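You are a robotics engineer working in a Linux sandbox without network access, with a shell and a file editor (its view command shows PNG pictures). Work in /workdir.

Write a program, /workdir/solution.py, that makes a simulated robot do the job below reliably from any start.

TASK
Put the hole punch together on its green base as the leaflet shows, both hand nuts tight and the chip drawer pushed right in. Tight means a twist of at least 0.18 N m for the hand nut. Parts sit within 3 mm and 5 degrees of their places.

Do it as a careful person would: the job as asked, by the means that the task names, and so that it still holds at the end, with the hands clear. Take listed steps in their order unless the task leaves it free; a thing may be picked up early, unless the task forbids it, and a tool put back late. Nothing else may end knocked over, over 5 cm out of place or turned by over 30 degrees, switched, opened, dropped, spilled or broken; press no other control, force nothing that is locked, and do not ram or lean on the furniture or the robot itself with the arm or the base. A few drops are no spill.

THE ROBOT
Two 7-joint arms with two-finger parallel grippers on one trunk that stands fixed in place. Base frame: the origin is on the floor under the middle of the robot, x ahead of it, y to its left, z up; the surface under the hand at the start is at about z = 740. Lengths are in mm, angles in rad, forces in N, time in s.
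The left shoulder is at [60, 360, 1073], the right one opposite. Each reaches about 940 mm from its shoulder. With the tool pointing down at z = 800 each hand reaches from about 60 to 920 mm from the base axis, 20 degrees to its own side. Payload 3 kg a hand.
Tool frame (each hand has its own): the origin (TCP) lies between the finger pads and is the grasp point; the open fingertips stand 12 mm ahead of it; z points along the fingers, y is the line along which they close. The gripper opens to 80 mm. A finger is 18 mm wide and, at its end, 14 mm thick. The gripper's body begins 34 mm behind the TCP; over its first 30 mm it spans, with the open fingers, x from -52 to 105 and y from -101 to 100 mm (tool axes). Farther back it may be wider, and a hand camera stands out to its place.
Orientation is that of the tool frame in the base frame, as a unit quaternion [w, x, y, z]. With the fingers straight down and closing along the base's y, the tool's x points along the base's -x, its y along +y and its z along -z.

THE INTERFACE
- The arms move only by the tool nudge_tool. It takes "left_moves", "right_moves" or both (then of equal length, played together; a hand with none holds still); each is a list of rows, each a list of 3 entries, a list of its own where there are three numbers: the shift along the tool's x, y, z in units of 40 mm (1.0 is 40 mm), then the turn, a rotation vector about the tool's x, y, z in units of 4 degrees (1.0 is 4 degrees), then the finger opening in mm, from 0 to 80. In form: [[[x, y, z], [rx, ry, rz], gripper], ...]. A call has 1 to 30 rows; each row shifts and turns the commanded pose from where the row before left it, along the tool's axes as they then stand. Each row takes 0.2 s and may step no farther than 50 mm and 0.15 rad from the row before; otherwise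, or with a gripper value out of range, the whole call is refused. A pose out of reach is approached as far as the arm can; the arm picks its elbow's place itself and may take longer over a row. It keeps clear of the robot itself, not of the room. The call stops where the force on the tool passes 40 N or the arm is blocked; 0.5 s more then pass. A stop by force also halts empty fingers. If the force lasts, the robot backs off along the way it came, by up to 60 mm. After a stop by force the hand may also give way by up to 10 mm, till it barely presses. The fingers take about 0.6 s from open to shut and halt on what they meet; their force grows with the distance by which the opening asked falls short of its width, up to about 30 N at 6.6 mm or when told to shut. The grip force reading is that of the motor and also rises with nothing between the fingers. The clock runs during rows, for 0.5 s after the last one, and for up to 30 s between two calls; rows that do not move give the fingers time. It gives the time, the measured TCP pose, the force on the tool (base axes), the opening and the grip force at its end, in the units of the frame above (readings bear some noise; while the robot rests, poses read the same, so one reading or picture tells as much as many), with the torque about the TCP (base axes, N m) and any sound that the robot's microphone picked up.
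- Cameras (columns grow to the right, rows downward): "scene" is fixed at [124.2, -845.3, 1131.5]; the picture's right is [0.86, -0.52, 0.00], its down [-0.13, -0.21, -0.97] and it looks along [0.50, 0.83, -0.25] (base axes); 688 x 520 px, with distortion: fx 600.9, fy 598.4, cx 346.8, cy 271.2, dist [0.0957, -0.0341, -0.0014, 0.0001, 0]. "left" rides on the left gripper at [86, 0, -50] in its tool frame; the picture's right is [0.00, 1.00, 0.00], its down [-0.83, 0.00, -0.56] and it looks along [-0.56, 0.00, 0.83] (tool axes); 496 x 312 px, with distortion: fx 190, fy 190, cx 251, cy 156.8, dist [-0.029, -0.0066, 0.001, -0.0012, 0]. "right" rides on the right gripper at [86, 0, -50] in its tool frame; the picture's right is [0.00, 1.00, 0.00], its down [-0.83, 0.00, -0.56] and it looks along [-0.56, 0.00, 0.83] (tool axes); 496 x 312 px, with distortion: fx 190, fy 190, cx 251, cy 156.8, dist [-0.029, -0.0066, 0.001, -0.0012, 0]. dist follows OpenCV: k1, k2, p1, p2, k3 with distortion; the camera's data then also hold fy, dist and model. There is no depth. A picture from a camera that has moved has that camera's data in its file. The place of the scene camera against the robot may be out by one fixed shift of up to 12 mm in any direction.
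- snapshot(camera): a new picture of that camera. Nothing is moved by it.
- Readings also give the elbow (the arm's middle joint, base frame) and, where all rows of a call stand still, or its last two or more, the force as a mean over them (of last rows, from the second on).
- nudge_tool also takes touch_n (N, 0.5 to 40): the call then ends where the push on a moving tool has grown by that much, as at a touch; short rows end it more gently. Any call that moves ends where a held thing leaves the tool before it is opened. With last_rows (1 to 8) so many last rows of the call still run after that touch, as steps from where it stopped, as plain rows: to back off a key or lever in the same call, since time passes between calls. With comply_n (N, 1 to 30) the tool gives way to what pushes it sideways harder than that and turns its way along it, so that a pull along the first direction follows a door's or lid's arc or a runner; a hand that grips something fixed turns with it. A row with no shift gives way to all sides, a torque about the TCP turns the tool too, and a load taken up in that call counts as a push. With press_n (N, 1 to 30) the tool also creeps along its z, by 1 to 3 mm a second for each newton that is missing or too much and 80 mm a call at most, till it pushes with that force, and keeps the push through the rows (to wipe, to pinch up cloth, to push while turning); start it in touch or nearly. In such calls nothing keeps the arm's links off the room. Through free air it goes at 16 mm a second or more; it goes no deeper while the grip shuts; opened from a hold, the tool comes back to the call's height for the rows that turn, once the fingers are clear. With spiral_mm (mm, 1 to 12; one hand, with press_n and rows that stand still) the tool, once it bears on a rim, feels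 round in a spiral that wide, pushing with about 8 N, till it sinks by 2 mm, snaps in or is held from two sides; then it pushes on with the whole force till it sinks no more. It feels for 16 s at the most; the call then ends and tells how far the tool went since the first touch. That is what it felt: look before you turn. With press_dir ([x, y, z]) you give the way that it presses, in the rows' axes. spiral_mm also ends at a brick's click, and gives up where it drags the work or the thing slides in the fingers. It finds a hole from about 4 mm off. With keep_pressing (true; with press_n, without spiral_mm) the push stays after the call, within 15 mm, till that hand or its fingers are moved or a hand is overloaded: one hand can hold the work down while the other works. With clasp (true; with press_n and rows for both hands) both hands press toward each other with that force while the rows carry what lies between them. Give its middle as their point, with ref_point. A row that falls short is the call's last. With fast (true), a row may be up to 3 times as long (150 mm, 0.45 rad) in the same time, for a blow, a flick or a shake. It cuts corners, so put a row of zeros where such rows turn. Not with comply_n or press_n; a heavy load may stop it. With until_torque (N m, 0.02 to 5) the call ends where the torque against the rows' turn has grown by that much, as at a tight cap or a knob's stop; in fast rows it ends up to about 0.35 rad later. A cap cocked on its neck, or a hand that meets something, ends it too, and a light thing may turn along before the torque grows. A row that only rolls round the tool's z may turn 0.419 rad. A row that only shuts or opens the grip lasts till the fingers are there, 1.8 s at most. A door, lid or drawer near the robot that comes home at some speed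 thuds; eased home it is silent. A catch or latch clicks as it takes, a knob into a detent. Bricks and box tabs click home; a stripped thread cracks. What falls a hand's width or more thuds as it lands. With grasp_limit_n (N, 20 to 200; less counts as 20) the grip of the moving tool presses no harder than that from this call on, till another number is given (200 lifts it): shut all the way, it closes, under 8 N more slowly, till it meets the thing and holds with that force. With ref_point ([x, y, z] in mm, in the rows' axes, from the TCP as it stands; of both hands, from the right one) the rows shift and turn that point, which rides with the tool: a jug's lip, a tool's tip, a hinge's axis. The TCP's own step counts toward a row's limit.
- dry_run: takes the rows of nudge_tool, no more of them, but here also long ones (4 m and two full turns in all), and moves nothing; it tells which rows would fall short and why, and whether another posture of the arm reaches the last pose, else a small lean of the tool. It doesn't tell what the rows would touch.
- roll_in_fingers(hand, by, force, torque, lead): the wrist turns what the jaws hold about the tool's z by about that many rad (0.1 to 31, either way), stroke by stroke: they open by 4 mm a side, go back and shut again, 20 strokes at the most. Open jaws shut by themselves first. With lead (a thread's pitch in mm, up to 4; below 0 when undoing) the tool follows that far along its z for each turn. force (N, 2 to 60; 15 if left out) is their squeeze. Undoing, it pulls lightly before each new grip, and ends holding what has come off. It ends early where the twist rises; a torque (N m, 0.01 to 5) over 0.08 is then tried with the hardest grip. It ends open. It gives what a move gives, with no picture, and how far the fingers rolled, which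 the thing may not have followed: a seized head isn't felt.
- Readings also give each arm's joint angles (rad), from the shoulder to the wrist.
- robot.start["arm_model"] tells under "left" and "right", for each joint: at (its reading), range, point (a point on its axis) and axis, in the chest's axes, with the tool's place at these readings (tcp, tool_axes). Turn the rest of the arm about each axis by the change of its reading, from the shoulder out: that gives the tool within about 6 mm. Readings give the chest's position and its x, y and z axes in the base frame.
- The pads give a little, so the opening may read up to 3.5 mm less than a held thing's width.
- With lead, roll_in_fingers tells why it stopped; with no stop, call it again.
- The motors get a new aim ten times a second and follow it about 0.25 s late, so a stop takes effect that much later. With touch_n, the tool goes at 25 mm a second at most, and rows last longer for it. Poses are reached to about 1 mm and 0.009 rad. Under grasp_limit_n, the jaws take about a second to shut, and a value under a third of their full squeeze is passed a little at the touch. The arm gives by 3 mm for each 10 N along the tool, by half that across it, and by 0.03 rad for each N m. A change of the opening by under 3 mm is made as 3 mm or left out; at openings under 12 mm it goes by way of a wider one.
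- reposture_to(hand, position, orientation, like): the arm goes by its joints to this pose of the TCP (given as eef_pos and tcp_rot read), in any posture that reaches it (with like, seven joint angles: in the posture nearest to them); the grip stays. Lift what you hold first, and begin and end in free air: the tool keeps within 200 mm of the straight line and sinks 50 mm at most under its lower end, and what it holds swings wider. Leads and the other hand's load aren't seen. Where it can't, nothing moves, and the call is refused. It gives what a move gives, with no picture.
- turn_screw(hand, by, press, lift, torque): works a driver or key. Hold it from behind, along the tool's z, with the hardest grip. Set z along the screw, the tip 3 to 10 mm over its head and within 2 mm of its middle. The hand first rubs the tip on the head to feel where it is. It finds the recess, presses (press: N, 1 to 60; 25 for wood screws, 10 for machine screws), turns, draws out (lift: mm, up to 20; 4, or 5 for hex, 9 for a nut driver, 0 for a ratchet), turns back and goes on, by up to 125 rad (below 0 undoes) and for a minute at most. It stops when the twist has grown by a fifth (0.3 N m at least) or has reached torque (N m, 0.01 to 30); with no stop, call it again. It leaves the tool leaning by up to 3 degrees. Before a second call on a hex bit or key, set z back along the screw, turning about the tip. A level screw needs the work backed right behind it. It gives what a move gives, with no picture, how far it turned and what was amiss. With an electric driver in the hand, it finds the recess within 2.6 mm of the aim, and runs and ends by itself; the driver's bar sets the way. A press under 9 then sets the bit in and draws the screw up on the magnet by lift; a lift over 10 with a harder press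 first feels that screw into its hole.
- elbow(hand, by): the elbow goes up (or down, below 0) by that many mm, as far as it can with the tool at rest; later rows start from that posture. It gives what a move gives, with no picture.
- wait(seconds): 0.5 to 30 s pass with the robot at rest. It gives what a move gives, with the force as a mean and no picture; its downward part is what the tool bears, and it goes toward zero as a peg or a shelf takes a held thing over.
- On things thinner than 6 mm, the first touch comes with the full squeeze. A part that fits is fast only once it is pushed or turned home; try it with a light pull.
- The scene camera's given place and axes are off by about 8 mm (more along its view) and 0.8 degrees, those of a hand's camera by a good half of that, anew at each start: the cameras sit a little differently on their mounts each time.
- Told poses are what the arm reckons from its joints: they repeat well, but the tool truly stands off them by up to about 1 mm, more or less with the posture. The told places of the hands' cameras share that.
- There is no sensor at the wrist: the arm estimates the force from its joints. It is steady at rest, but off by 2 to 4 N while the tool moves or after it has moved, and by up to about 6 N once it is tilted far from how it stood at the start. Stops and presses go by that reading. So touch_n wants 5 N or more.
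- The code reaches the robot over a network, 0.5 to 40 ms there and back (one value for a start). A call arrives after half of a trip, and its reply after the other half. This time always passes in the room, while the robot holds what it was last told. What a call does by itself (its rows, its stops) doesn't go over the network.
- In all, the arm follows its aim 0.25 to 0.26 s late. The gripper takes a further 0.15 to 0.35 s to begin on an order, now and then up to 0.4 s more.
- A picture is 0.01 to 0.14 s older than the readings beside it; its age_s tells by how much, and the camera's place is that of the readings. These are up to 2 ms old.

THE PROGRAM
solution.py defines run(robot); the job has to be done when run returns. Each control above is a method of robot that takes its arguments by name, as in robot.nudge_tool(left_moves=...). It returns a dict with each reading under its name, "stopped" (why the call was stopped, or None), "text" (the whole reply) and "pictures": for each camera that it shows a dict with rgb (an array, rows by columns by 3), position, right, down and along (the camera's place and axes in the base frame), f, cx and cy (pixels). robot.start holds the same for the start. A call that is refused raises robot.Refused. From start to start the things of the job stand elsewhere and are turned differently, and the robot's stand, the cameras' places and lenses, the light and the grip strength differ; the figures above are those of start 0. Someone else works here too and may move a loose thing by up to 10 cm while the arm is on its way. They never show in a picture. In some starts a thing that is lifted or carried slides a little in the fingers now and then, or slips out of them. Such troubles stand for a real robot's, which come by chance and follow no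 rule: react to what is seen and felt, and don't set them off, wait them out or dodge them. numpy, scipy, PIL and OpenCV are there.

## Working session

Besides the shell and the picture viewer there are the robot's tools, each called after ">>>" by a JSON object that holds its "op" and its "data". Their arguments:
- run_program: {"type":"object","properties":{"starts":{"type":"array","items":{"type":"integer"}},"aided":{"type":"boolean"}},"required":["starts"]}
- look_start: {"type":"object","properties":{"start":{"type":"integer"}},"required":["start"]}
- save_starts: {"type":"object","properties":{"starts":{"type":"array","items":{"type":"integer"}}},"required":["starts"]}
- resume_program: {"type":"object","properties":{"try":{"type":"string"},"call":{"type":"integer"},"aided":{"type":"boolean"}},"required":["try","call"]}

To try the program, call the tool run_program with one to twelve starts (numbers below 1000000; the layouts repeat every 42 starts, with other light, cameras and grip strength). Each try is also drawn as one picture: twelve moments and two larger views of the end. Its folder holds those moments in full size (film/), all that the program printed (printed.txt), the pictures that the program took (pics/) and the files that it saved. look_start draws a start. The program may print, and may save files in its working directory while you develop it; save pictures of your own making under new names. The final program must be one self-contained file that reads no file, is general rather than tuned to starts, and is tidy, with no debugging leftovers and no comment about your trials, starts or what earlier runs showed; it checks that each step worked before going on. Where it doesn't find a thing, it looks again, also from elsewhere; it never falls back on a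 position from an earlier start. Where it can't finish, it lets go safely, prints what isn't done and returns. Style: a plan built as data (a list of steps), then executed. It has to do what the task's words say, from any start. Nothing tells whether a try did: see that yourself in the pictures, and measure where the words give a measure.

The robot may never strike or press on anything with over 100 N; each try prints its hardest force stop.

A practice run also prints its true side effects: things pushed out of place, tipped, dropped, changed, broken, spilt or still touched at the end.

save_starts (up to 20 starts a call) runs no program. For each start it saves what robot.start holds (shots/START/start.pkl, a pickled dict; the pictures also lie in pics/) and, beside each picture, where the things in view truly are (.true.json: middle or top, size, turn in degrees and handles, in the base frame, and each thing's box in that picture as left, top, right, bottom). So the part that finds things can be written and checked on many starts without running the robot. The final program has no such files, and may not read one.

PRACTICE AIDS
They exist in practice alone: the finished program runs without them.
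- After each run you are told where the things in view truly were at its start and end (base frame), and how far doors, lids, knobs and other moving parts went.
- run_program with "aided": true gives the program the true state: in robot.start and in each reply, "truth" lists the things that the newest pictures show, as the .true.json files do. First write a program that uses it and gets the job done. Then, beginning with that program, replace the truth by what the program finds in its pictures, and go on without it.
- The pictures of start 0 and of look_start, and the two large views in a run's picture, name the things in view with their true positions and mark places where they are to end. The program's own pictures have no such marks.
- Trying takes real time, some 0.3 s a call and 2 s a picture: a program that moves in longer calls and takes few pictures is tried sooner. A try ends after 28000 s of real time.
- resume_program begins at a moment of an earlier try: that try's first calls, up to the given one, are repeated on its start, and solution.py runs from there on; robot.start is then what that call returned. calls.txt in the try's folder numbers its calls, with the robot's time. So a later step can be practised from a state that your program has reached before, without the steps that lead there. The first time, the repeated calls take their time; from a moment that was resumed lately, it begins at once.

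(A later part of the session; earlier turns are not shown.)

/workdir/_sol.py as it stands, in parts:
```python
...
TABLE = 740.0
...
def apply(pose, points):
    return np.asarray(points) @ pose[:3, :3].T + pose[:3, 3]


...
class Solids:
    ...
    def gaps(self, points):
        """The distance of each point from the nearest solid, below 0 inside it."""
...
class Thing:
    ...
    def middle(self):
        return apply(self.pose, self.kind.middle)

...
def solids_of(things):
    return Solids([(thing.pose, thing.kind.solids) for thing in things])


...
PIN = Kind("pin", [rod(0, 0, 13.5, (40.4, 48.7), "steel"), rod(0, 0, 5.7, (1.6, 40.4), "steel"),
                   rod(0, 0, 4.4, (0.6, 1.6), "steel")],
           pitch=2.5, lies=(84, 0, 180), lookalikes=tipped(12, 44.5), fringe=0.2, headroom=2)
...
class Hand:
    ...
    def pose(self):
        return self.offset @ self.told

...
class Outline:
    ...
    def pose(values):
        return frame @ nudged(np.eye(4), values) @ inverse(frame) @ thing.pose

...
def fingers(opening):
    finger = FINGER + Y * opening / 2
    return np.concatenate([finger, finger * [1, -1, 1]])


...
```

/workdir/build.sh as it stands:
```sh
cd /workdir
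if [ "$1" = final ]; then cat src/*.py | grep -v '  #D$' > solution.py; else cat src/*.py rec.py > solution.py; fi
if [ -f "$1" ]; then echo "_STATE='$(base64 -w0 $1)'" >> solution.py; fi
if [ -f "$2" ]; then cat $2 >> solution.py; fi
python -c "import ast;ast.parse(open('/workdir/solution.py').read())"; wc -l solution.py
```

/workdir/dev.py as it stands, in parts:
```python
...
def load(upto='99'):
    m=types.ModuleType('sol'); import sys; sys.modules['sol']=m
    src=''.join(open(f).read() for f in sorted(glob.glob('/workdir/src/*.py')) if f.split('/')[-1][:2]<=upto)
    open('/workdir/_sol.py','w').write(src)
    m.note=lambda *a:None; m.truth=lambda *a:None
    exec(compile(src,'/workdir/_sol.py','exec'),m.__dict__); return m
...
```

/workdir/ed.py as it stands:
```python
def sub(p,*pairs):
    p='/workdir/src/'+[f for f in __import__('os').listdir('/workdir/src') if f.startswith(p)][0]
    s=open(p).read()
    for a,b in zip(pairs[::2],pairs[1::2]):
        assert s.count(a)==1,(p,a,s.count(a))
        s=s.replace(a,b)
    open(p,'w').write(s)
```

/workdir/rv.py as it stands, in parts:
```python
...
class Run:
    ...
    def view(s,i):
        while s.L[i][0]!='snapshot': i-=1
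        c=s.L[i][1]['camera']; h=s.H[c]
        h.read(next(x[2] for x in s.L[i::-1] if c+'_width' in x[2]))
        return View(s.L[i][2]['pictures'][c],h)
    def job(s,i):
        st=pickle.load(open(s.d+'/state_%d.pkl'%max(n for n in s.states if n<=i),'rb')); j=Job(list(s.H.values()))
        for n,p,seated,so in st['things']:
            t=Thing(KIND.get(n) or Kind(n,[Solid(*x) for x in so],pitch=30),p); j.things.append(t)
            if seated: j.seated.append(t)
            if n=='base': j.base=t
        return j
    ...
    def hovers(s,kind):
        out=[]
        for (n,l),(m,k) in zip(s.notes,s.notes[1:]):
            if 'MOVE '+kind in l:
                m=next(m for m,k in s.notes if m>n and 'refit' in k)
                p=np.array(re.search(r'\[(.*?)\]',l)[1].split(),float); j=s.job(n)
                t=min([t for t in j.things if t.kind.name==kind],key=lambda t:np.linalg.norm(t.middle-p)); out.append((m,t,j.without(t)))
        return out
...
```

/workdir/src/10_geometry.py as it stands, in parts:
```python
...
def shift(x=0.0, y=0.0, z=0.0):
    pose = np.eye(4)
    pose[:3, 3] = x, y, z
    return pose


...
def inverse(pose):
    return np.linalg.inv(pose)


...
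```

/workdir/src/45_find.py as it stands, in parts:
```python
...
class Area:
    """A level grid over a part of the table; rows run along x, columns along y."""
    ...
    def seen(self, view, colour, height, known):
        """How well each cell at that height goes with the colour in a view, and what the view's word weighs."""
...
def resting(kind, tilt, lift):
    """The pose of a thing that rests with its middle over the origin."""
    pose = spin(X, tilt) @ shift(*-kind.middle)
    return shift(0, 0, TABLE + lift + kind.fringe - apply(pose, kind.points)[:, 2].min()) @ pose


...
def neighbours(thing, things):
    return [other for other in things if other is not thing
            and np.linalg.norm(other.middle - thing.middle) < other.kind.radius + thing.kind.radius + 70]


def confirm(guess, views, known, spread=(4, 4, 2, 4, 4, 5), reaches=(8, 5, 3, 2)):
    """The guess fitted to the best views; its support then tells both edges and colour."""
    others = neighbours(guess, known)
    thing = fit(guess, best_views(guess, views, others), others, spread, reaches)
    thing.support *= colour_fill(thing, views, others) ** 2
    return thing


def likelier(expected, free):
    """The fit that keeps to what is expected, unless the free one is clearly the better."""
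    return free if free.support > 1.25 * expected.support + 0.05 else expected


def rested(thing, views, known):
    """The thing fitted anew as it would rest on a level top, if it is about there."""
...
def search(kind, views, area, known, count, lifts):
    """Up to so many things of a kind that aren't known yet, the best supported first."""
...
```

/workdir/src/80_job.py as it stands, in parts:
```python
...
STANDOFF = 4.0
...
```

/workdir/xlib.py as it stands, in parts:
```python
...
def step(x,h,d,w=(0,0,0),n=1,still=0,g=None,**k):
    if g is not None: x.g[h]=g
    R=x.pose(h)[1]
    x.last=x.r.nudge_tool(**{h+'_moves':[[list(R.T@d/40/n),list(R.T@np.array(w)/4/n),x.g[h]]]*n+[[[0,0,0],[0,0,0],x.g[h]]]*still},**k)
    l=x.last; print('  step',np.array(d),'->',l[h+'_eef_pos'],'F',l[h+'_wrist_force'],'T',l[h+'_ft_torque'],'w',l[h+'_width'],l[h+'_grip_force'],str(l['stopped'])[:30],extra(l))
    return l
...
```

```bash
cd /workdir && cat src/45_find.py && cat src/15_solids.py
```

```text
# ---------------------------------------------------------------- finding things

class Area:
    """A level grid over a part of the table; rows run along x, columns along y."""

    def __init__(self, low, high, step=2.0):
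        self.low, self.high, self.step = np.array(low[:2], float), np.array(high[:2], float), step
        self.grid = np.mgrid[low[0]:high[0]:step, low[1]:high[1]:step, 0:1][..., 0].transpose(1, 2, 0).copy()

    def level(self, height):
        return self.grid + height * Z

    def cells(self, points):
        return np.round((points[..., :2] - self.low) / self.step).astype(np.int32)

    def cover(self, image, points, value):
        """Paints the convex hull of the points."""
        cv2.fillConvexPoly(image, cv2.convexHull(np.ascontiguousarray(self.cells(points)[:, ::-1])), value)

    def seen(self, view, colour, height, known):
        """How well each cell at that height goes with the colour in a view, and what the view's word weighs."""
        eye = view.camera[:3, 3]
        local = apply(inverse(view.camera), self.level(height)).astype(np.float32)
        pixels = view.pixels(local)
        weight = sample(view.open_pixels(), pixels)
        for thing in known:
            for solid in thing.kind.solids:
                corners = apply(thing.pose, solid.corners)
                if corners[:, 2].max() > height:
                    corners[:, 2] = corners[:, 2].clip(height, eye[2] - 10)
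                    self.cover(weight, eye + (corners - eye) * (eye[2] - height) / (eye[2] - corners[:, 2:]), 0)
        nearness = 200 / np.sqrt(local[..., 0] ** 2 + local[..., 1] ** 2 + local[..., 2] ** 2)
        return view.likeness(colour, pixels), weight * nearness ** 3

    def blend(self, views, colour, height, known):
        shares, weights = np.array([self.seen(view, colour, height, known) for view in views]).transpose(1, 0, 2, 3)
        return (shares * weights).sum(axis=0) / (weights.sum(axis=0) + 0.02)


def resting(kind, tilt, lift):
    """The pose of a thing that rests with its middle over the origin."""
    pose = spin(X, tilt) @ shift(*-kind.middle)
    return shift(0, 0, TABLE + lift + kind.fringe - apply(pose, kind.points)[:, 2].min()) @ pose


def guesses(kind, views, area, known, count, lifts):
    """The poses at which the kind's cross-section goes best with the colours seen from above."""
    area = Area(area.low, area.high, 4.0 if kind.radius > 50 else 2.0)
    found, span = [], area.step * np.ceil(kind.radius / area.step + 3)
    around = Area([-span, -span], [span + 1, span + 1], area.step)
    for tilt, lift in itertools.product(kind.lies, lifts):
        rest = resting(kind, tilt, lift)
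        height = TABLE + lift + 4 if tilt else min(apply(rest, kind.solids[0].corners)[:, 2].max() - 2, TABLE + lift + 44)
        shares = area.blend(views, kind.colour, height, known)
        yaws = [0] if kind.round and tilt % 180 == 0 else range(0, 360, 6 if kind.radius > 50 else 12)
        best, best_yaw = np.zeros_like(shares), np.zeros_like(shares)
        for yaw in yaws:
            gaps = Solids([(spin(Z, yaw) @ rest, kind.solids)]).gaps(around.level(height).reshape(-1, 3))
            inside, ring = gaps < 0, (gaps > 1) & (gaps < 3 * area.step)
            stencil = np.float32(inside / inside.sum() - ring / ring.sum()).reshape(around.grid.shape[:2])
            scores = signal.fftconvolve(shares, stencil[::-1, ::-1], "same")
            best_yaw[scores > best] = yaw
            best = np.maximum(best, scores)
        peaks = (best > 0.22) & (best == ndimage.maximum_filter(best, int(kind.radius / area.step) | 1))
        found += [(score, shift(*place) @ spin(Z, yaw) @ rest)
                  for score, place, yaw in zip(best[peaks], area.grid[peaks], best_yaw[peaks])]
    return [Thing(kind, pose) for _, pose in sorted(found, key=lambda guess: -guess[0])[:count]]


def visible_points(thing, view, others):
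    """The pixels of those of the thing's inner points that a view shows, and their share of all."""
    points = apply(thing.pose, thing.kind.core)
    pixels = view.project(points)
    shown = view.shows(pixels) & ~others.crossed(points, view.camera[:3, 3])
    return pixels[shown], shown.mean()


def best_views(thing, views, others, count=4):
    blockers = solids_of(others)
    merits = np.array([visible_points(thing, view, blockers)[1] ** 2 / np.linalg.norm(thing.middle - view.camera[:3, 3])
                       for view in views])
    return [views[i] for i in np.argsort(-merits)[:count] if merits[i] > 0.25 * merits.max()]


def colour_fill(thing, views, others):
    """The share of the thing's place that has its colour; less where it is hardly seen."""
    blockers, filled, weights = solids_of(others), 0.0, 0.2
    for view in views:
        pixels, share = visible_points(thing, view, blockers)
        weight = share * (200 / np.linalg.norm(thing.middle - view.camera[:3, 3])) ** 2
        if share:
            filled += weight * view.likeness(thing.kind.colour, pixels[None]).mean()
            weights += weight
    return filled / weights


def neighbours(thing, things):
    return [other for other in things if other is not thing
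            and np.linalg.norm(other.middle - thing.middle) < other.kind.radius + thing.kind.radius + 70]


def confirm(guess, views, known, spread=(4, 4, 2, 4, 4, 5), reaches=(8, 5, 3, 2)):
    """The guess fitted to the best views; its support then tells both edges and colour."""
    others = neighbours(guess, known)
    thing = fit(guess, best_views(guess, views, others), others, spread, reaches)
    thing.support *= colour_fill(thing, views, others) ** 2
    return thing


def likelier(expected, free):
    """The fit that keeps to what is expected, unless the free one is clearly the better."""
    return free if free.support > 1.25 * expected.support + 0.05 else expected


def rested(thing, views, known):
    """The thing fitted anew as it would rest on a level top, if it is about there."""
    kind, axis = thing.kind, thing.pose[:3, 2]
    tilt = min(kind.lies, key=lambda tilt: abs(tilt - thing.tilt))
    height = min((apply(resting(kind, tilt, lift), kind.middle)[2] for lift in kind.lifts),
                 key=lambda height: abs(height - thing.middle[2]))
    if abs(tilt - thing.tilt) > 10 or not -7 < thing.middle[2] - height < 5:
        return thing
    turn = turn_vector(swing(axis, apply(spin(unit(np.cross(Z, axis)), tilt), Z) if tilt % 180 else Z * np.sign(axis[2])))
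    level = Thing(kind, nudged(thing.pose, np.r_[0, 0, height - thing.middle[2], turn], kind.middle))
    level = confirm(level, views, known, (2, 2, 0.1, 0.05, 0.05, 3), (5, 3, 2))
    return level if apply(thing.pose, kind.points)[:, 2].min() < TABLE - 2 else likelier(level, thing)


def clashes(thing, things, share=0.15):
    return (solids_of(neighbours(thing, things)).gaps(apply(thing.pose, thing.kind.core)) < 0).mean() > share


def variants(guess, views, known):
    """Those of the guess and its lookalikes that have room and about the right colour, and are worth a fit."""
    kind, others = guess.kind, neighbours(guess, known)
    things = [Thing(kind, guess.pose @ turn) for turn in (np.eye(4), *kind.lookalikes)]
    fills = np.array([0 if clashes(thing, others, 0.25) else colour_fill(thing, views, others) for thing in things])
    least, most = (0.5, 2 if guess.tilt < 45 else 1) if kind is PIN else (0.35, 5)
    return [things[i] for i in np.argsort(-fills)[:most] if fills[i] > least]


def credit(thing, known):
    """The thing's support, lessened where it would reach into the table.

    That of a pin is also lessened on its tip with nothing to lean on, and among edges of its own colour.
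    """
    points = apply(thing.pose, thing.kind.points)
    support = thing.support * (0.6 if points[:, 2].min() < TABLE - 3.5 else 1)
    if thing.kind is not PIN:
        return support
    alike = [other for other in known if other.kind is not PIN and other.kind.colour == PIN.colour]
    propped = thing.tilt > 45 or solids_of([other for other in known if other not in alike]).gaps(points).min() < 4
    return support * (1 - 0.75 * (solids_of(alike).gaps(points) < 9).mean()) * (1 if propped else 0.3)


def search(kind, views, area, known, count, lifts):
    """Up to so many things of a kind that aren't known yet, the best supported first."""
    found = []
    for guess in guesses(kind, views, area, known, 100 if kind is PIN else 3 * count + 5, lifts):
        sure = [thing for thing in found if credit(thing, known) > (0.25 if kind is PIN else 0.45)]
        if len(sure) >= count:
            break
        tried, found = found + [confirm(variant, views, known) for variant in variants(guess, views, known + sure)], []
        for thing in sorted(tried, key=lambda thing: -credit(thing, known)):
            if thing.support > 0.05 and not clashes(thing, known + found):
                found.append(thing)
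    found = [rested(thing, views, known) for thing in found[:count]]
    return [Thing(kind, thing.pose, credit(thing, known)) for thing in found]


def find_clutter(views, area, known):
    """Stand-ins for the larger things on the table that are no part of the punch.

    Those that reach the back of the area are taken for leaflets on their stands, the others for loaded trays.
    """
    bare = np.zeros(area.grid.shape[:2], np.float32)
    for view in views:
        share, weight = area.seen(view, "table", TABLE, [])
        bare = np.maximum(bare, cv2.blur(share * (weight > 0.03), (3, 3)))
    for thing in known:
        for solid in thing.kind.solids:
            area.cover(bare, apply(thing.pose, solid.corners), 1)
    covered = ndimage.binary_opening(bare < 0.6, np.ones((11, 11)))
    covered |= ndimage.binary_closing(covered, np.ones((9, 9)))
    labels, count = ndimage.label(covered)
    clutter = []
    for region in (labels == label for label in range(1, count + 1)):
        points = area.grid[region][:, :2]
        if region[-1].any():
            columns = np.flatnonzero(region.any(axis=0))
            front = area.grid[region.argmax(axis=0)[columns], columns]
            nearest = front[front[:, 0] <= np.percentile(front[:, 0], 60), :2]
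            line = cv2.fitLine(np.float32(nearest), cv2.DIST_L1, 0, 0.01, 0.01)[:, 0]
            pose = shift(*line[2:], TABLE) @ spin(Z, bearing(line) % 180 - 180)
            local = apply(inverse(pose), front)
            ends = local[np.abs(local[:, 1]) < 20, 0]
            sides = ends.min() - 4, ends.max() + 4
            sheet, lip = box(sides, (0, 340), (-100, 5), "steel"), box(sides, (-3, 30), (0, 16), "steel")
            sheet.pose = spin(X, 55) @ sheet.pose
            clutter.append(Thing(Kind("leaflet", [sheet, lip], pitch=30), pose))
        elif len(points) * area.step ** 2 > 1500:
            middle, size, yaw = cv2.minAreaRect(np.float32(points))
            tiers = [box(*np.outer(np.maximum(np.array(size) - inset, 10), [-0.5, 0.5]), (0, height), "wood")
                     for inset, height in ((6, 8), (44, 33))]
            clutter.append(Thing(Kind("tray", tiers, pitch=30), shift(*middle, TABLE) @ spin(Z, yaw)))
    return clutter


# ---------------------------------------------------------------- shapes

@dataclass
class Solid:
    """A box or an upright cylinder in the frame of its part. A hole has only its top rim seen."""
    pose: np.ndarray
    half: np.ndarray
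    round: bool
    colour: str

    def corners(self):
        return self.filling(self.half.min() if self.round else 1e4)

    def edges(self, pitch):
        """Rows of: a point on an edge, the edge's direction and the normals of its two faces."""
        sides = 24 if self.round else 4
        turns = (np.arange(sides + 1) + 0.5) * 2 * np.pi / sides
        ring = np.c_[np.cos(turns), np.sin(turns), 0 * turns]
        corners = (ring * 1.005 if self.round else np.sign(ring)) * self.half
        normals = unit(np.cross(np.diff(corners, axis=0), Z))
        top, rows = Z * self.half, []
        for i, normal in enumerate(normals):
            for a, b, other in ((corners[i] + top, corners[i + 1] + top, Z),
                                (corners[i] - top, corners[i + 1] - top, -Z),
                                (corners[i] - top, corners[i] + top, normals[i - 1])):
                count = max(1, int(np.linalg.norm(b - a) / pitch))
                rows += [(a + (b - a) * (k + 1) / (count + 1), unit(b - a), normal, other) for k in range(count)]
        rows = np.array(rows) @ self.pose[:3, :3].T
        rows[:, 0] += self.pose[:3, 3]
        return rows

    def filling(self, pitch):
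        """Points that fill the solid up to its faces."""
        grid = np.stack(np.meshgrid(*[np.linspace(-1, 1, 2 + int(2 * h / pitch)) for h in self.half]), -1).reshape(-1, 3)
        if self.round:
            grid[:, :2] *= np.abs(grid[:, :2]).max(axis=1, keepdims=True) / np.hypot(*grid[:, :2].T)[:, None].clip(1e-9)
        return apply(self.pose, grid * self.half)


def box(x, y, z, colour=""):
    return Solid(shift(*np.mean([x, y, z], axis=1)), np.ptp([x, y, z], axis=1) / 2, False, colour)


def rod(x, y, diameter, z, colour=""):
    return Solid(shift(x, y, np.mean(z)), np.array([diameter, diameter, np.ptp(z)]) / 2, True, colour)


class Solids:
    """Solids put in their places, for questions about many points at once."""

    def __init__(self, groups):
        pairs = [(pose, solid) for pose, solids in groups for solid in solids]
        self.frames = inverse(np.reshape([pose @ solid.pose for pose, solid in pairs], (-1, 4, 4)))
        self.half = np.reshape([solid.half for _, solid in pairs], (-1, 1, 3))
        self.round = np.array([solid.round for _, solid in pairs], bool)

    def local(self, points):
        return points @ self.frames[:, :3, :3].transpose(0, 2, 1) + self.frames[:, None, :3, 3]

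    def crossed(self, starts, ends):
        return self.entries(starts, ends) < 1

    def entries(self, starts, ends):
        """For each line from a start to its end: the share of the way up to the first solid, or 1."""
        origin = self.local(starts) / self.half
        way = self.local(np.atleast_2d(ends)) / self.half - origin + 1e-9
        first, second = (-1 - origin) / way, (1 - origin) / way
        near, far = np.minimum(first, second).max(axis=2), np.maximum(first, second).min(axis=2)
        origin, way = origin[self.round, :, :2], way[self.round, :, :2]
        a, b, c = (way * way).sum(2), (way * origin).sum(2), (origin * origin).sum(2) - 1
        root = np.sqrt(np.maximum(b * b - a * c, 0))
        near[self.round] = np.maximum(near[self.round], (-b - root) / a)
        far[self.round] = np.minimum(far[self.round], (-b + root) / a)
        return np.where((near < far) & (far > 0), near, 1).min(axis=0, initial=1)

    def gaps(self, points):
        """The distance of each point from the nearest solid, below 0 inside it."""
        local = np.abs(self.local(points))
        local[self.round, :, 0] = np.hypot(local[self.round, :, 0], local[self.round, :, 1])
        local[self.round, :, 1] = 0
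        beyond = local - self.half
        gaps = np.linalg.norm(np.maximum(beyond, 0), axis=2) + np.minimum(beyond.max(axis=2), 0)
        return gaps.min(axis=0, initial=1e3)


class Kind:
    """The shape of one sort of thing."""

    def __init__(self, name, solids, holes=(), pitch=4.0, lies=(0,), lifts=(0, 8), lookalikes=(), fringe=0.0, headroom=0.0):
        """lies: the tilts about x in which it may rest; lifts: the heights of what it may rest on;
        lookalikes: turns in its frame that hardly change its look from above; fringe: how much larger it is than it looks;
        headroom: how far the hands keep above it."""
        self.lookalikes, self.fringe, self.headroom = lookalikes, fringe, headroom
        self.name, self.solids, self.holes, self.lies, self.lifts = name, solids, holes, lies, lifts
        self.round = all(solid.round and not solid.pose[:2, 3].any() for solid in solids)
        self.colour = solids[0].colour
        self.points = np.concatenate([solid.filling(pitch) for solid in solids])
        cores = [apply(solid.pose, apply(inverse(solid.pose), solid.filling(pitch)) * (1 - 1.2 / solid.half).clip(0.3))
                 for solid in solids if solid.colour == self.colour]
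        self.core = np.random.default_rng(0).permutation(np.concatenate(cores))[:120]
        self.middle = (self.points.min(axis=0) + self.points.max(axis=0)) / 2
        self.radius = np.linalg.norm(self.points - self.middle, axis=1).max()
        rims = [hole.edges(pitch) for hole in holes]
        rims = [rim[rim[:, 3, 2] > 0.5] * [[1], [1], [-1], [1]] for rim in rims]
        edges = [solid.edges(pitch) for solid in solids] + rims
        self.edges = np.concatenate(edges)
        self.edge_colours = np.repeat([solid.colour for solid in (*solids, *holes)], [len(e) for e in edges])
        self.rim = np.arange(len(self.edges)) >= len(self.edges) - sum(map(len, rims))

    def keep_edges(self, chosen):
        self.edges, self.edge_colours, self.rim = self.edges[chosen], self.edge_colours[chosen], self.rim[chosen]


@dataclass(eq=False)
class Thing:
    kind: Kind
    pose: np.ndarray
    support: float = 0.0

    @property
    def middle(self):
        return apply(self.pose, self.kind.middle)

    @property
    def tilt(self):
        return angle_between(self.pose[:3, 2], Z)

    def tops(self):
        """The corner of the thing's footprint, and its height over the table for every square millimetre and margin."""
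        points = apply(self.pose, self.kind.points)
        low, high = points.min(axis=0).astype(int) - MARGINS[-1] - 1, points.max(axis=0).astype(int) + MARGINS[-1] + 3
        above = np.mgrid[low[0]:high[0], low[1]:high[1], high[2]:high[2] + 1].reshape(3, -1).T
        depth = high[2] - TABLE
        heights = depth * (1 - solids_of([self]).entries(above, above - depth * Z))
        heights = (heights + self.kind.headroom * (heights > 0)).reshape(high[:2] - low[:2]).astype(np.float32)
        radii = np.hypot(*np.mgrid[-MARGINS[-1]:MARGINS[-1] + 1, -MARGINS[-1]:MARGINS[-1] + 1])
        return low[:2], np.dstack([cv2.dilate(heights, np.uint8(radii <= margin)) for margin in MARGINS])


def solids_of(things):
    return Solids([(thing.pose, thing.kind.solids) for thing in things])


def tipped(degrees, height):
    """Turns to four sides about a point on the part's axis."""
    return [shift(z=height) @ spin(axis, degrees) @ shift(z=-height) for axis in (X, -X, Y, -Y)]


REVERSED = [spin(Z, 180)]
ROW = [(x, -10) for x in (-48, -16, 16, 48)]
STUDS = [(-78, 12), (78, 12)]
POSTS = [(-32, 12), (32, 12)]

BASE = Kind("base", [box((-107.8, 107.8), (-44.8, 44.8), (0.4, 28), "green"),
                     *[rod(x, y, 8, (28, 70), "steel") for x, y in STUDS]],
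            [rod(x, y, 8, (20, 28), "green") for x, y in ROW], pitch=5, lifts=(0,), lookalikes=REVERSED)
DIE = Kind("die plate", [box((-90, 90), (-22, 22), (0, 6), "slate")],
           [*[rod(x, y, 6.4, (0, 6), "slate") for x, y in ROW], *[rod(x, y, 8.6, (0, 6), "slate") for x, y in STUDS]],
           lookalikes=REVERSED)
SPACER = Kind("spacer", [rod(0, 0, 20, (0, 5), "yellow")], [rod(0, 0, 8.6, (0, 5), "yellow")],
              pitch=2.5, lifts=(0, 8, 16))
GUIDE = Kind("guide block", [box((-90, 90), (-22, 22), (0, 18), "steel"),
                             *[rod(x, y, 8, (18, 70), "steel") for x, y in POSTS]],
             [*[rod(x, y, 12.8, (14, 18), "steel") for x, y in ROW],
              *[rod(x, y, 8.6, (0, 18), "steel") for x, y in STUDS]], lookalikes=REVERSED)
NUT = Kind("hand nut", [rod(0, 0, 28, (0, 16), "black")], [rod(0, 0, 8, (0, 16), "black")],
           pitch=3, lies=(0, 90), lookalikes=tipped(22, 8))
SPRING = Kind("spring", [rod(0, 0, 11.3, (0.6, 25.4), "yellow")], pitch=2.5, lies=(0, 90), fringe=0.5, headroom=3.5)
PIN = Kind("pin", [rod(0, 0, 13.5, (40.4, 48.7), "steel"), rod(0, 0, 5.7, (1.6, 40.4), "steel"),
                   rod(0, 0, 4.4, (0.6, 1.6), "steel")],
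           pitch=2.5, lies=(84, 0, 180), lookalikes=tipped(12, 44.5), fringe=0.2, headroom=2)
BAR = Kind("press bar", [box((-62, 62), (-11, 11), (0, 12), "red"),
                         *[box((x - 10, x + 10), (11, 31), (0, 12), "red") for x, _ in POSTS],
                         rod(0, 0, 15, (12, 23), "black"), rod(0, 0, 35, (23, 38), "black")],
           [rod(x, 22, 8.6, (0, 12), "red") for x, _ in POSTS])
DRAWER = Kind("chip drawer", [box((-63, 63), (-20, 47), (0, 16), "blue"), box((-12, 12), (-46, -20), (0, 16), "blue")])
BOARD = Kind("board", [box((-88, 88), (-68, 68), (0, 8), "wood"), box((-82, 82), (34, 58), (8, 28), "wood"),
                       *[rod(x, 0, 6, (8, 20), "steel") for x in (-66, -22, 22, 66)],
                       *[rod(x, -46, 12, (8, 16), "wood") for x in (-66, -22)]],
             [rod(x, 46, 7, (8, 28), "wood") for x in (-66, -22, 22, 66)], pitch=5, lifts=(0,), lookalikes=REVERSED)
REST = Kind("slat rest", [*[box((-51, 51), (y - 6, y + 6), (0, 4), "wood") for y in (-62, 62)],
                          *[box((x - 5, x + 5), (-68, 68), (0, 8), "wood") for x in (-56, 56)]], pitch=5, lifts=(0,))
PADS = Kind("pads", [box((-9.47, 9.47), (y, y + 7.74), (-4.74, 9.33), "black") for y in (-48.74, 41)], pitch=0.4)
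PADS.keep_edges(np.abs(PADS.edges[:, 0, 1]) > 42.5)
```

```bash
cd /workdir && export OMP_NUM_THREADS=1 OPENBLAS_NUM_THREADS=1 && cp -r src src_bak8 && python - <<'E'
from ed import sub
sub('45','''    """The thing fitted anew as it would rest on a level top, if it is about there."""
    kind, axis = thing.kind, thing.pose[:3, 2]
    tilt = min(kind.lies, key=lambda tilt: abs(tilt - thing.tilt))
    height = min((apply(resting(kind, tilt, lift), kind.middle)[2] for lift in kind.lifts),
                 key=lambda height: abs(height - thing.middle[2]))
    if abs(tilt - thing.tilt) > 10 or not -7 < thing.middle[2] - height < 5:
        return thing
''','''    """The thing fitted anew as it would rest on a level top, if it is about there or has nothing else to rest on."""
    kind, axis, points = thing.kind, thing.pose[:3, 2], apply(thing.pose, thing.kind.points)
    alone = kind.round and solids_of(neighbours(thing, known)).gaps(points).min() > 6
    tilt = min(kind.lies, key=lambda tilt: abs(tilt - thing.tilt))
    height = min((apply(resting(kind, tilt, lift), kind.middle)[2] for lift in ([0] if alone else kind.lifts)),
                 key=lambda height: abs(height - thing.middle[2]))
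    if not alone and (abs(tilt - thing.tilt) > 10 or not -7 < thing.middle[2] - height < 5):
        return thing
''','''    return level if apply(thing.pose, kind.points)[:, 2].min() < TABLE - 2 else likelier(level, thing)
''','''    return level if alone or points[:, 2].min() < TABLE - 2 else likelier(level, thing)
''')
E
cat > t10.py <<'E'
from rv import *
import builtins
r=Run('033_start3')
for calls,st,c in (((130,135),129,[405.6,49.6,745.6]),((434,439),432,[422,59,831]),((451,454),450,[400,48,750]),((465,469),464,[409,42,750]),((512,516),511,[409,41,750])):
    j=r.job(st); c=np.array(c,float)
    vs=[r.view(i) for i in range(calls[0],calls[1]+1) if r.L[i][0]=='snapshot']
    known=[t for t in j.things if not (t.kind is PIN and np.linalg.norm((t.middle-[408,44,0])[:2])<30) and not (st==129 and t.kind is PIN and abs(t.middle[1]+113)<10)]
    f=search(PIN,vs,Area(c-170,c+170),known,1,PIN.lifts)
    print(st,len(vs),[(t.middle.round(1),round(t.tilt),round(t.support,2)) for t in f])
for m,t,o in r.hovers('pin'):
    v=r.view(m); s=rested(confirm(t,[v],o,(2,2,.7,2,2,4)),[v],o); print(m,t.middle.round(1),'->',s.middle.round(1),round(s.tilt),round(s.support,2))
E
python t10.py
```

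```text
129 2 [(array([409.5,  43.5, 745.3]), 84, np.float64(0.38))]
432 2 [(array([401.6,  48.6, 745.3]), 84, np.float64(0.32))]
450 2 [(array([411.3,  41.9, 745.3]), 84, np.float64(0.35))]
464 2 [(array([410.7,  41.4, 745.3]), 84, np.float64(0.35))]
511 2 [(array([409.8,  40.3, 745.3]), 84, np.float64(0.36))]
99 [ 777.5 -241.4  745.2] -> [ 776.9 -240.3  745.3] 84 0.26
110 [ 589.1 -111.7  753.3] -> [ 594.8 -114.2  753.3] 84 0.28
118 [ 589.1 -111.7  753.3] -> [ 593.1 -113.4  753.3] 84 0.03
428 [408.   43.7 749.4] -> [409.4  43.3 745.3] 84 0.35
445 [400.   48.5 750.4] -> [401.5  48.8 745.3] 84 0.44
459 [409.5  41.9 749.6] -> [411.1  42.1 745.3] 84 0.32
473 [664.7  12.6 789.6] -> [666.8   9.4 789.2] 15 0.02
487 [384.3 -53.3 745.3] -> [384.7 -53.7 745.3] 84 0.38
506 [409.1  41.4 749.8] -> [410.1  41.2 745.3] 84 0.35
518 [665.7  11.7 789.6] -> [665.6  14.2 789.5] 15 0.0
532 [481.3  -6.7 745.4] -> [481.   -5.7 745.3] 84 0.21
545 [478.4  -3.4 745.3] -> [479.   -3.2 745.3] 84 0.28
556 [408.1  40.5 750. ] -> [410.4  40.9 745.3] 84 0.19
570 [479.6  -0.2 745.4] -> [478.8   0.8 745.3] 84 0.41
591 [559.   43.3 745.3] -> [559.   43.6 745.3] 84 0.4
688 [620.1  84.2 803.6] -> [620.1  84.2 803.6] 0 0.0
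```

```bash
cd /workdir && export OMP_NUM_THREADS=1 OPENBLAS_NUM_THREADS=1 && python - <<'E'
from ed import sub
sub('60','''    It gets so many tries for each grip, is pushed with 'force' (N) at most, and is let go 'drop' short of its seat.
''','''    It gets so many tries for each grip and is pushed with 'force' (N) at most. The hand needs room to let go
    'drop' short of the seat, and goes on by 'reserve' in case the part lies deeper in the fingers than it seems.
''','''    drop: float = 0.0
''','''    drop: float = 0.0
    reserve: float = 0.0
''','rim=26, drop=10, tries=1','rim=26, drop=10, reserve=4, tries=1')
sub('80','''        inward, start, rim = self.base.pose[:3, :3] @ step.way, hand.pose, STANDOFF + step.rim
''','''        inward, start = self.base.pose[:3, :3] @ step.way, hand.pose
        rim, doubt = STANDOFF + step.rim, 2.3 + step.reserve
''','abs(gone - rim) < 2.3 and','abs(gone - rim) < doubt and','if gone > max(rim + 2.3, 0.8 * depth):','if gone > max(rim + doubt, 0.8 * depth):',
'depth = step.mouth + STANDOFF - (way','depth = STANDOFF + step.mouth + step.reserve - (way',
'''        believed = seen.support''','''        if load.kind is PIN:
            seen.pose = seen.pose @ shift(z=max(0, (inverse(seen.pose) @ now.pose)[2, 3] - 1))
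        believed = seen.support''')
E
grep -n "def in_hand" -A14 src/80_job.py; cat src/00_head.py src/10_geometry.py src/30_camera.py src/20_arm.py
```

```text
53:    def in_hand(self, load, view, by_sight):
54-        """The load as the view shows it between the fingers. How far off it is, a small one shows poorly."""
55-        now = Thing(load.kind, view.tool @ load.pose)
56-        others, grip = neighbours(now, self.things), view.tool @ shift(z=6)
57-        ray = placed(swing(Z, now.middle - view.camera[:3, 3]), grip[:3, 3])
58-        near = fit(now, [view], others, (1.2, 1.2, 0.2, 0.3, 0.3, 1.5), (6, 3, 2), ray)
59-        seen = likelier(near, fit(now, [view], others, (2, 0.5, 2, 1, 5, 1), (12, 8, 5, 3, 2), grip))
60-        note("  in hand %.2f" % seen.support, "" if seen is near else "FREE(%.2f)" % near.support, (inverse(view.tool) @ seen.pose)[:3, 3] - load.pose[:3, 3], turn_vector(inverse(view.tool) @ seen.pose @ inverse(load.pose)))  #D
61-        if load.kind is PIN:
62-            seen.pose = seen.pose @ shift(z=max(0, (inverse(seen.pose) @ now.pose)[2, 3] - 1))
63-        believed = seen.support > LEAST_SUPPORT and (by_sight or seen is not near)
64-        return Thing(load.kind, inverse(view.tool) @ seen.pose) if believed else load
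65-
66-    def correction(self, kind, view, point, *blockers):
67-        """How the part of the punch that the view shows near a point stands off its known place."""
"""Puts the four-hole punch together on its green base, in the order of the leaflet.

Lengths are in mm and angles in degrees unless named otherwise. A pose is a 4 x 4 matrix.
The frame of a part has z up as the part sits in the punch, x along the row of pins and y
toward the back of the punch.
"""
import copy
import functools
import itertools
from dataclasses import dataclass, field

import cv2
import numpy as np
from scipy import ndimage, signal
from scipy.spatial.transform import Rotation

X, Y, Z = np.eye(3)
SIDES = ("left", "right")
TABLE = 740.0
MARGINS = (1, 2.3, 3.7, 5.5, 14)


# ---------------------------------------------------------------- poses

def shift(x=0.0, y=0.0, z=0.0):
    pose = np.eye(4)
    pose[:3, 3] = x, y, z
    return pose


def spin(axis, degrees=1.0):
    """The rotation by the vector axis * degrees."""
    pose = np.eye(4)
    pose[:3, :3] = cv2.Rodrigues(np.radians(np.asarray(axis, float) * degrees))[0]
    return pose


def placed(pose, position):
    return np.c_[pose[:, :3], [*position, 1.0]]


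def inverse(pose):
    return np.linalg.inv(pose)


def apply(pose, points):
    return np.asarray(points) @ pose[:3, :3].T + pose[:3, 3]


def unit(vectors):
    return vectors / np.maximum(np.linalg.norm(vectors, axis=-1, keepdims=True), 1e-9)


def turn_vector(pose):
    return Rotation.from_matrix(pose[..., :3, :3]).as_rotvec(degrees=True)


def angle_between(a, b):
    return np.degrees(np.arccos(np.clip(unit(a) @ unit(b), -1, 1)))


def distance(a, b):
    return np.linalg.norm(a[:3, 3] - b[:3, 3])


def bearing(vector):
    return np.degrees(np.arctan2(vector[1], vector[0]))


def wrapped(degrees):
    return (degrees + 180) % 360 - 180


def swing(start, end):
    """The shortest rotation that takes one direction to another."""
    axis = np.cross(start, end)
    return spin(unit(axis) if np.linalg.norm(axis) > 1e-9 else X, angle_between(start, end))


DOWN = spin(Y, 180)


# ---------------------------------------------------------------- pictures

# Colours as ranges of the logarithms of red / green, blue / green and brightness, against the table's.
COLOURS = {
    "table": [(-0.04, 0.045), (-0.06, 0.048), (-1.0, 0.5)],
    "green": [(-0.5, -0.15), (-0.08, 0.14), (-2, 0.4)],
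    "steel": [(-0.14, 0.05), (0.048, 0.23), (-0.85, 1)],
    "slate": [(-0.14, 0.01), (0.07, 0.25), (-1.5, -0.15)],
    "black": [(-0.13, 0.06), (0.02, 0.23), (-3, -0.25)],
    "red": [(0.28, 1.5), (-0.03, 0.24), (-2, 0.5)],
    "blue": [(-0.6, -0.07), (0.27, 0.9), (-2, 0.5)],
    "yellow": [(-0.08, 0.25), (-1.5, -0.245), (-2, 1)],
    "wood": [(0.075, 0.28), (-0.245, -0.03), (-1.4, 0.4)],
}


def likeness(tint, colour):
    """From 0 to 1: how well each tint goes with a colour."""
    low, high = np.array(COLOURS[colour], np.float32).T
    within = np.minimum(tint - low, high - tint) / np.float32([0.04, 0.04, 0.3])
    return np.clip(0.5 + np.minimum(np.minimum(within[..., 0], within[..., 1]), within[..., 2]), 0, 1)


def tints(rgb):
    logs = np.log(rgb.astype(np.float32) + 6)
    return np.stack([logs[..., 0] - logs[..., 1], logs[..., 2] - logs[..., 1], logs.mean(axis=-1)], axis=-1)


def commonest(values, widths):
    """The densest spot of a cloud of values."""
    middle = np.median(values, axis=0)
    for scale in (5, 3, 2, 1, 1, 1):
        weights = np.exp(-0.5 * (((values - middle) / (scale * np.array(widths))) ** 2).sum(axis=1)) + 1e-12
        middle = weights @ values / weights.sum()
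    return middle


def sample(image, pixels):
    """The image's values at pixels given as rows by columns by 2."""
    return cv2.remap(image, pixels.astype(np.float32), None, cv2.INTER_LINEAR, borderMode=cv2.BORDER_REPLICATE)


class View:
    """One picture of a hand camera, with the pose of the tool that took it."""

    def __init__(self, picture, hand):
        self.hand, self.width, self.told = hand, hand.width, hand.told
        self.raw = picture["rgb"]
        self.lens = np.array([[picture["f"], 0, picture["cx"] - 0.5],
                              [0, picture.get("fy", picture["f"]), picture["cy"] - 0.5], [0, 0, 1]])
        self.distortion = np.array(picture["dist"], float)
        self.maps = {}

    @property
    def rgb(self):
        return cv2.GaussianBlur(self.raw.astype(np.float32), None, 0.6)

    @property
    def tool(self):
        return self.hand.offset @ self.told

    @property
    def camera(self):
        return self.tool @ self.hand.mount

    def pixels(self, local):
        """The pixels of points in the camera's frame."""
        x, y = local[..., 0], local[..., 1]
        depth = np.maximum(local[..., 2], np.hypot(x, y) / 2)
        x, y = x / depth, y / depth
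        k1, k2, p1, p2 = self.distortion[:4].tolist()
        (fx, _, cx), (_, fy, cy) = self.lens[:2].tolist()
        r2 = x * x + y * y
        radial = 1 + k1 * r2 + k2 * r2 * r2
        return np.stack([cx + fx * (x * radial + 2 * p1 * x * y + p2 * (r2 + 2 * x * x)),
                         cy + fy * (y * radial + 2 * p2 * x * y + p1 * (r2 + 2 * y * y))], axis=-1)

    def project(self, points):
        return self.pixels(apply(inverse(self.camera), points))

    def rays(self, pixels):
        flat = cv2.undistortPoints(np.reshape(pixels, (-1, 1, 2)).astype(float), self.lens, self.distortion)[:, 0]
        return unit(np.c_[flat, np.ones(len(flat))] @ self.camera[:3, :3].T)

    def at_height(self, pixels, height):
        rays, eye = self.rays(pixels), self.camera[:3, 3]
        return eye + rays * ((height - eye[2]) / np.minimum(rays[:, 2], -1e-3))[:, None]

    def tints(self):
        """Each pixel's tint against that of the table around it."""
        tint = (tints(self.rgb) - self.hand.table_tint).astype(np.float32)
        coarse = np.ascontiguousarray(tint[2::4, 2::4])
        bare = likeness(coarse, "table")[..., None] ** 2 * self.open_pixels()[2::4, 2::4, None]
        around = cv2.GaussianBlur(np.dstack([coarse * bare, bare]), None, 8)
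        return tint - cv2.resize(around[..., :3] / (around[..., 3:] + 0.08), tint.shape[1::-1])

    def likeness(self, colour, pixels):
        """From 0 to 1: how well the picture goes with a colour at these pixels."""
        return sample(self.colours()[colour], pixels) / np.float32(255)

    def colours(self):
        if "colours" not in self.maps:
            tint = self.tints()
            self.maps["colours"] = {colour: np.uint8(255.9 * likeness(tint, colour)) for colour in COLOURS}
        return self.maps["colours"]

    def shades(self):
        """Brightness, two colour differences and the likeness to steel: edges are looked for in these."""
        if "shades" not in self.maps:
            red, blue, light = self.hand.table_tint
            balanced = self.rgb / np.exp(light + np.array([red, 0, blue]) - (red + blue) / 3)
            mixed = balanced @ [[0.33, 1.5, 0], [0.33, -1.5, -1.5], [0.33, 0, 1.5]]
            steel = cv2.GaussianBlur(self.colours()["steel"] / 1020, None, 0.7)
            self.maps["shades"] = np.dstack([mixed, steel]).astype(np.float32)
        return self.maps["shades"]

    def open_pixels(self):
        """1 where the picture shows the room, 0 at its border and on the gripper."""
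        if "open" not in self.maps:
            to_camera = inverse(self.hand.mount)
            mask = np.zeros(self.raw.shape[:2], np.float32)
            mask[2:min(len(mask) - 2, int(self.pixels(apply(to_camera, [19, 70, -34]))[1])), 2:-2] = 1
            for side, sections in itertools.product((-1, 1), itertools.pairwise(FINGER_SECTIONS)):
                corners = [(x, side * (self.width / 2 + y), z) for z, depth, *ys in sections for x in (-depth, depth) for y in ys]
                outline = cv2.convexHull(self.pixels(apply(to_camera, corners)).astype(np.float32))
                cv2.fillConvexPoly(mask, np.round(outline).astype(np.int32), 0)
            self.maps["open"] = cv2.erode(mask, np.ones((3, 3)))
        return self.maps["open"]

    def shows(self, pixels):
        return sample(self.open_pixels(), pixels.reshape(len(pixels), -1, 2)).reshape(pixels.shape[:-1]) > 0.5


# z, half the depth, and from where to where a finger stands out beyond half the opening
FINGER_SECTIONS = [(11.2, 9, 0.5, 14), (-5.5, 9, 0.5, 16), (-23, 11, 9, 27), (-38, 11, 0, 27)]


# ---------------------------------------------------------------- arms

class Kinematics:
    """Forward and inverse kinematics of one arm, for many postures at once."""

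    def __init__(self, model, chest):
        self.rest = np.array(model["at"])
        self.low, self.high = np.array(model["range"]).T
        self.points = apply(chest, model["point"])
        self.axes = unit(np.array(model["axis"]) @ chest[:3, :3].T)
        self.skews = np.array([np.cross(np.eye(3), axis) for axis in self.axes])
        self.tool = chest @ pose_of(model["tcp"], model["tool_axes"])
        self.shoulder = self.points[0]

    def forward(self, joints):
        """The tool's poses, and a point on and the direction of each joint's axis."""
        angles = (joints - self.rest)[..., None, None]
        turns = np.eye(3) + np.sin(angles) * self.skews + (1 - np.cos(angles)) * (self.skews @ self.skews)
        links = np.tile(np.eye(4), (len(joints), 7, 1, 1))
        links[..., :3, :3] = turns
        links[..., :3, 3] = self.points - (turns @ self.points[..., None])[..., 0]
        for i in range(1, 7):
            links[:, i] = links[:, i - 1] @ links[:, i]
        rotations = links[..., :3, :3]
        points = (rotations @ self.points[..., None])[..., 0] + links[..., :3, 3]
        return links[:, 6] @ self.tool, points, (rotations @ self.axes[..., None])[..., 0]

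    def converge(self, targets, joints, steps, upright=0.0):
        """Damped least squares; 'upright' draws the elbow into the arm's vertical plane."""
        for step in range(steps + 1):
            tools, points, axes = self.forward(joints)
            offset = (targets[:, :3, 3] - tools[:, :3, 3]) / 400
            twist = np.radians(turn_vector(targets[:, :3, :3] @ tools[:, :3, :3].transpose(0, 2, 1)))
            error = np.c_[offset, twist]
            if step == steps:
                break
            jacobian = np.concatenate([np.cross(axes, tools[:, None, :3, 3] - points) / 400, axes], axis=2)
            solver = jacobian @ np.linalg.inv(jacobian.transpose(0, 2, 1) @ jacobian + 4e-4 * np.eye(6))
            change = (solver @ error[..., None])[..., 0]
            if upright and step < steps - 6:
                pull = -upright * joints * [0, 0, 1, 0, 0.5, 0, 0]
                change += pull - (solver @ (pull[:, None] @ jacobian).transpose(0, 2, 1))[..., 0]
            change /= np.maximum(1, np.abs(change).max(axis=1, keepdims=True) / 0.4)
            joints = np.clip(joints + change, self.low, self.high)
        return joints, np.linalg.norm(error, axis=1) < 0.003

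    def postures(self, targets):
        """Elbow-up postures for these poses, and how much room each leaves at the joints."""
        seeds = np.tile(self.rest, (len(targets), 1))
        sweep = [bearing(t[:3, 3] - self.shoulder) - bearing(self.tool[:3, 3] - self.shoulder) for t in targets]
        roll = [heading(t) - heading(self.tool) - s for t, s in zip(targets, sweep)]
        seeds[:, 0] += np.radians(sweep) * np.sign(self.axes[0, 2])
        seeds[:, 6] += np.radians(roll) * np.sign(self.axes[6, 2])
        middle = (self.low[6] + self.high[6]) / 2
        seeds[:, 6] = middle + np.radians(wrapped(np.degrees(seeds[:, 6] - middle)))
        joints, reached = self.converge(targets, np.clip(seeds, self.low, self.high), 24, upright=0.3)
        return joints, np.where(reached, self.room(joints), -1.0)

    def room(self, joints):
        """The least angle in rad to a joint's end or to the stretched elbow."""
        ends = np.minimum(joints - self.low, self.high - joints).min(axis=1)
        return np.minimum(ends, joints[:, 3] - 0.55)

    def track(self, joints, path):
        """The postures that the arm passes along a path, or None where it would fall short."""
        passed = [np.array([joints])]
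        for pose in path:
            joints, reached = self.converge(pose[None], passed[-1], 4)
            if not reached[0]:
                return None
            passed.append(joints)
        return np.concatenate(passed[1:])


def pose_of(position, axes):
    pose = shift(*position)
    pose[:3, :3] = Rotation.from_matrix(np.transpose(axes)).as_matrix()
    return pose


def heading(tool):
    """The tool's turn about the vertical, counted from DOWN, with its lean taken out."""
    return bearing((swing(tool[:3, 2], -Z) @ tool)[:3, 0] * -1)


def interpolate(start, end, stride, winding=0):
    """Poses on the straight way from start to end; winding adds whole turns about the vertical."""
    leans = [turn_vector(swing(-Z, pose[:3, 2])) for pose in (start, end)]
    roll = wrapped(heading(end) - heading(start)) + 360 * winding
    turning = np.hypot(roll, np.linalg.norm(leans[1] - leans[0]))
    count = int(max(1, np.ceil(distance(start, end) / stride), np.ceil(turning / 7.0)))
    return [placed(spin(leans[0] + t * (leans[1] - leans[0])) @ spin(Z, heading(start) + t * roll) @ DOWN,
                   start[:3, 3] + t * (end[:3, 3] - start[:3, 3])) for t in np.arange(1, count + 1) / count]
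```

```bash
cd /workdir && export OMP_NUM_THREADS=1 OPENBLAS_NUM_THREADS=1 && python - <<'E'
from ed import sub
sub('80','''        """The load as the view shows it between the fingers. How far off it is, a small one shows poorly."""
''','''        """The load as the view shows it between the fingers. How far off it is, a small one shows poorly.

        The top of a spring looks like the tip of the pin above it, so a pin is never taken to have come out farther.
        """
''')
E
for d in runs/03[23]_start*; do grep -B4 "insert .* of 44" $d/notes.txt | grep -E "in hand|off|TRUE|insert" | sed 's/array//g; s/  */ /g' | cut -c1-90 | tail -n +1 | awk -v d=${d#runs/} '{print d, $0}' | grep -E "TRUE|insert"; done; sh build.sh; ls runs | tail -5
```

```text
033_start1 520 TRUE [583.0, 100.0, 751.0] est [584.2 99.4 749.8] yaw -90.0 tilt 1
033_start1 521 insert 43.9 of 44.0 [43.9 -0.4 -0.3] [-1.2 -0.8 1.1] 
033_start27 490 TRUE [483.0, 100.0, 750.0] est [484.1 100.1 749.4] yaw -90.0 tilt 0
033_start27 491 insert 44.4 of 44.0 [44.4 -0.1 0.2] [-0.9 2. -0.4] 
033_start29 527 TRUE [484.0, -50.0, 748.0] est [484.1 -50.5 749.9] yaw -90.0 tilt 0
033_start29 528 insert 6.0 of 44.0 [6. 0.2 0. ] [-0.8 -0.6 1.2] the force on the tool changed by as mu
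033_start29 545 TRUE [483.0, -50.0, 750.0] est [484. -50.3 750.1] yaw -90.0 tilt 0
033_start29 546 insert 6.4 of 44.0 [ 6.4 -0.3 -0.3] [-0.4 -1.7 -1.2] the force on the tool changed by 
033_start29 564 TRUE [484.0, -50.0, 749.0] est [484.9 -50. 749.6] yaw -91.0 tilt 0
033_start29 565 insert 44.6 of 44.0 [44.6 0. 0.4] [ 0.2 -1.9 -0.6] 
033_start3 730 TRUE [533.0, 100.0, 750.0] est [534.3 100.4 749.7] yaw -90.0 tilt 1
033_start3 731 insert 44.5 of 44.0 [44.5 -0.2 -0.4] [-2. -1. 0.1] 
033_start4 485 TRUE [634.0, -51.0, 749.0] est [635.1 -49.9 749.8] yaw -91.0 tilt 1
033_start4 486 insert 43.5 of 44.0 [43.5 -0.2 -0.3] [ 1.8 -0.1 0.3] 
033_start41 520 TRUE [583.0, 99.0, 750.0] est [584. 99.9 749.4] yaw -90.0 tilt 0
033_start41 521 insert 43.6 of 44.0 [43.6 -0.1 0.4] [-1.4 0.4 0.3] 
033_start5 576 TRUE [584.0, 50.0, 749.0] est [583.9 49.6 749.3] yaw -90.0 tilt 1
033_start5 577 insert 4.4 of 44.0 [ 4.4 0.7 -0.3] [-0.2 -0.9 0.3] the force on the tool changed by as
033_start5 597 TRUE [583.0, 50.0, 750.0] est [584.1 49.6 749.8] yaw -90.0 tilt 0
033_start5 598 insert 43.8 of 44.0 [43.8 0.5 -0.4] [-1.7 -1.2 0.5] 
033_start7 496 TRUE [534.0, 150.0, 750.0] est [535. 150.1 749.8] yaw -90.0 tilt 0
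033_start7 497 insert 43.9 of 44.0 [43.9 -0.1 0.3] [ 1. -1.7 0.4] 
033_start8 484 TRUE [535.0, 50.0, 752.0] est [535. 49.7 749.9] yaw -90.0 tilt 0
033_start8 485 insert 43.5 of 44.0 [43.5 -0.3 -0.1] [-0.7 0.8 -1.4] 
1973 solution.py
033_start4
033_start41
033_start5
033_start7
033_start8
```

```bash
cd /workdir && python - <<'E'
from ed import sub
sub('60','[(0, -52, 1.7)]','[(0, -52, 2.1)]')
E
sh build.sh
```

```text
1973 solution.py
```

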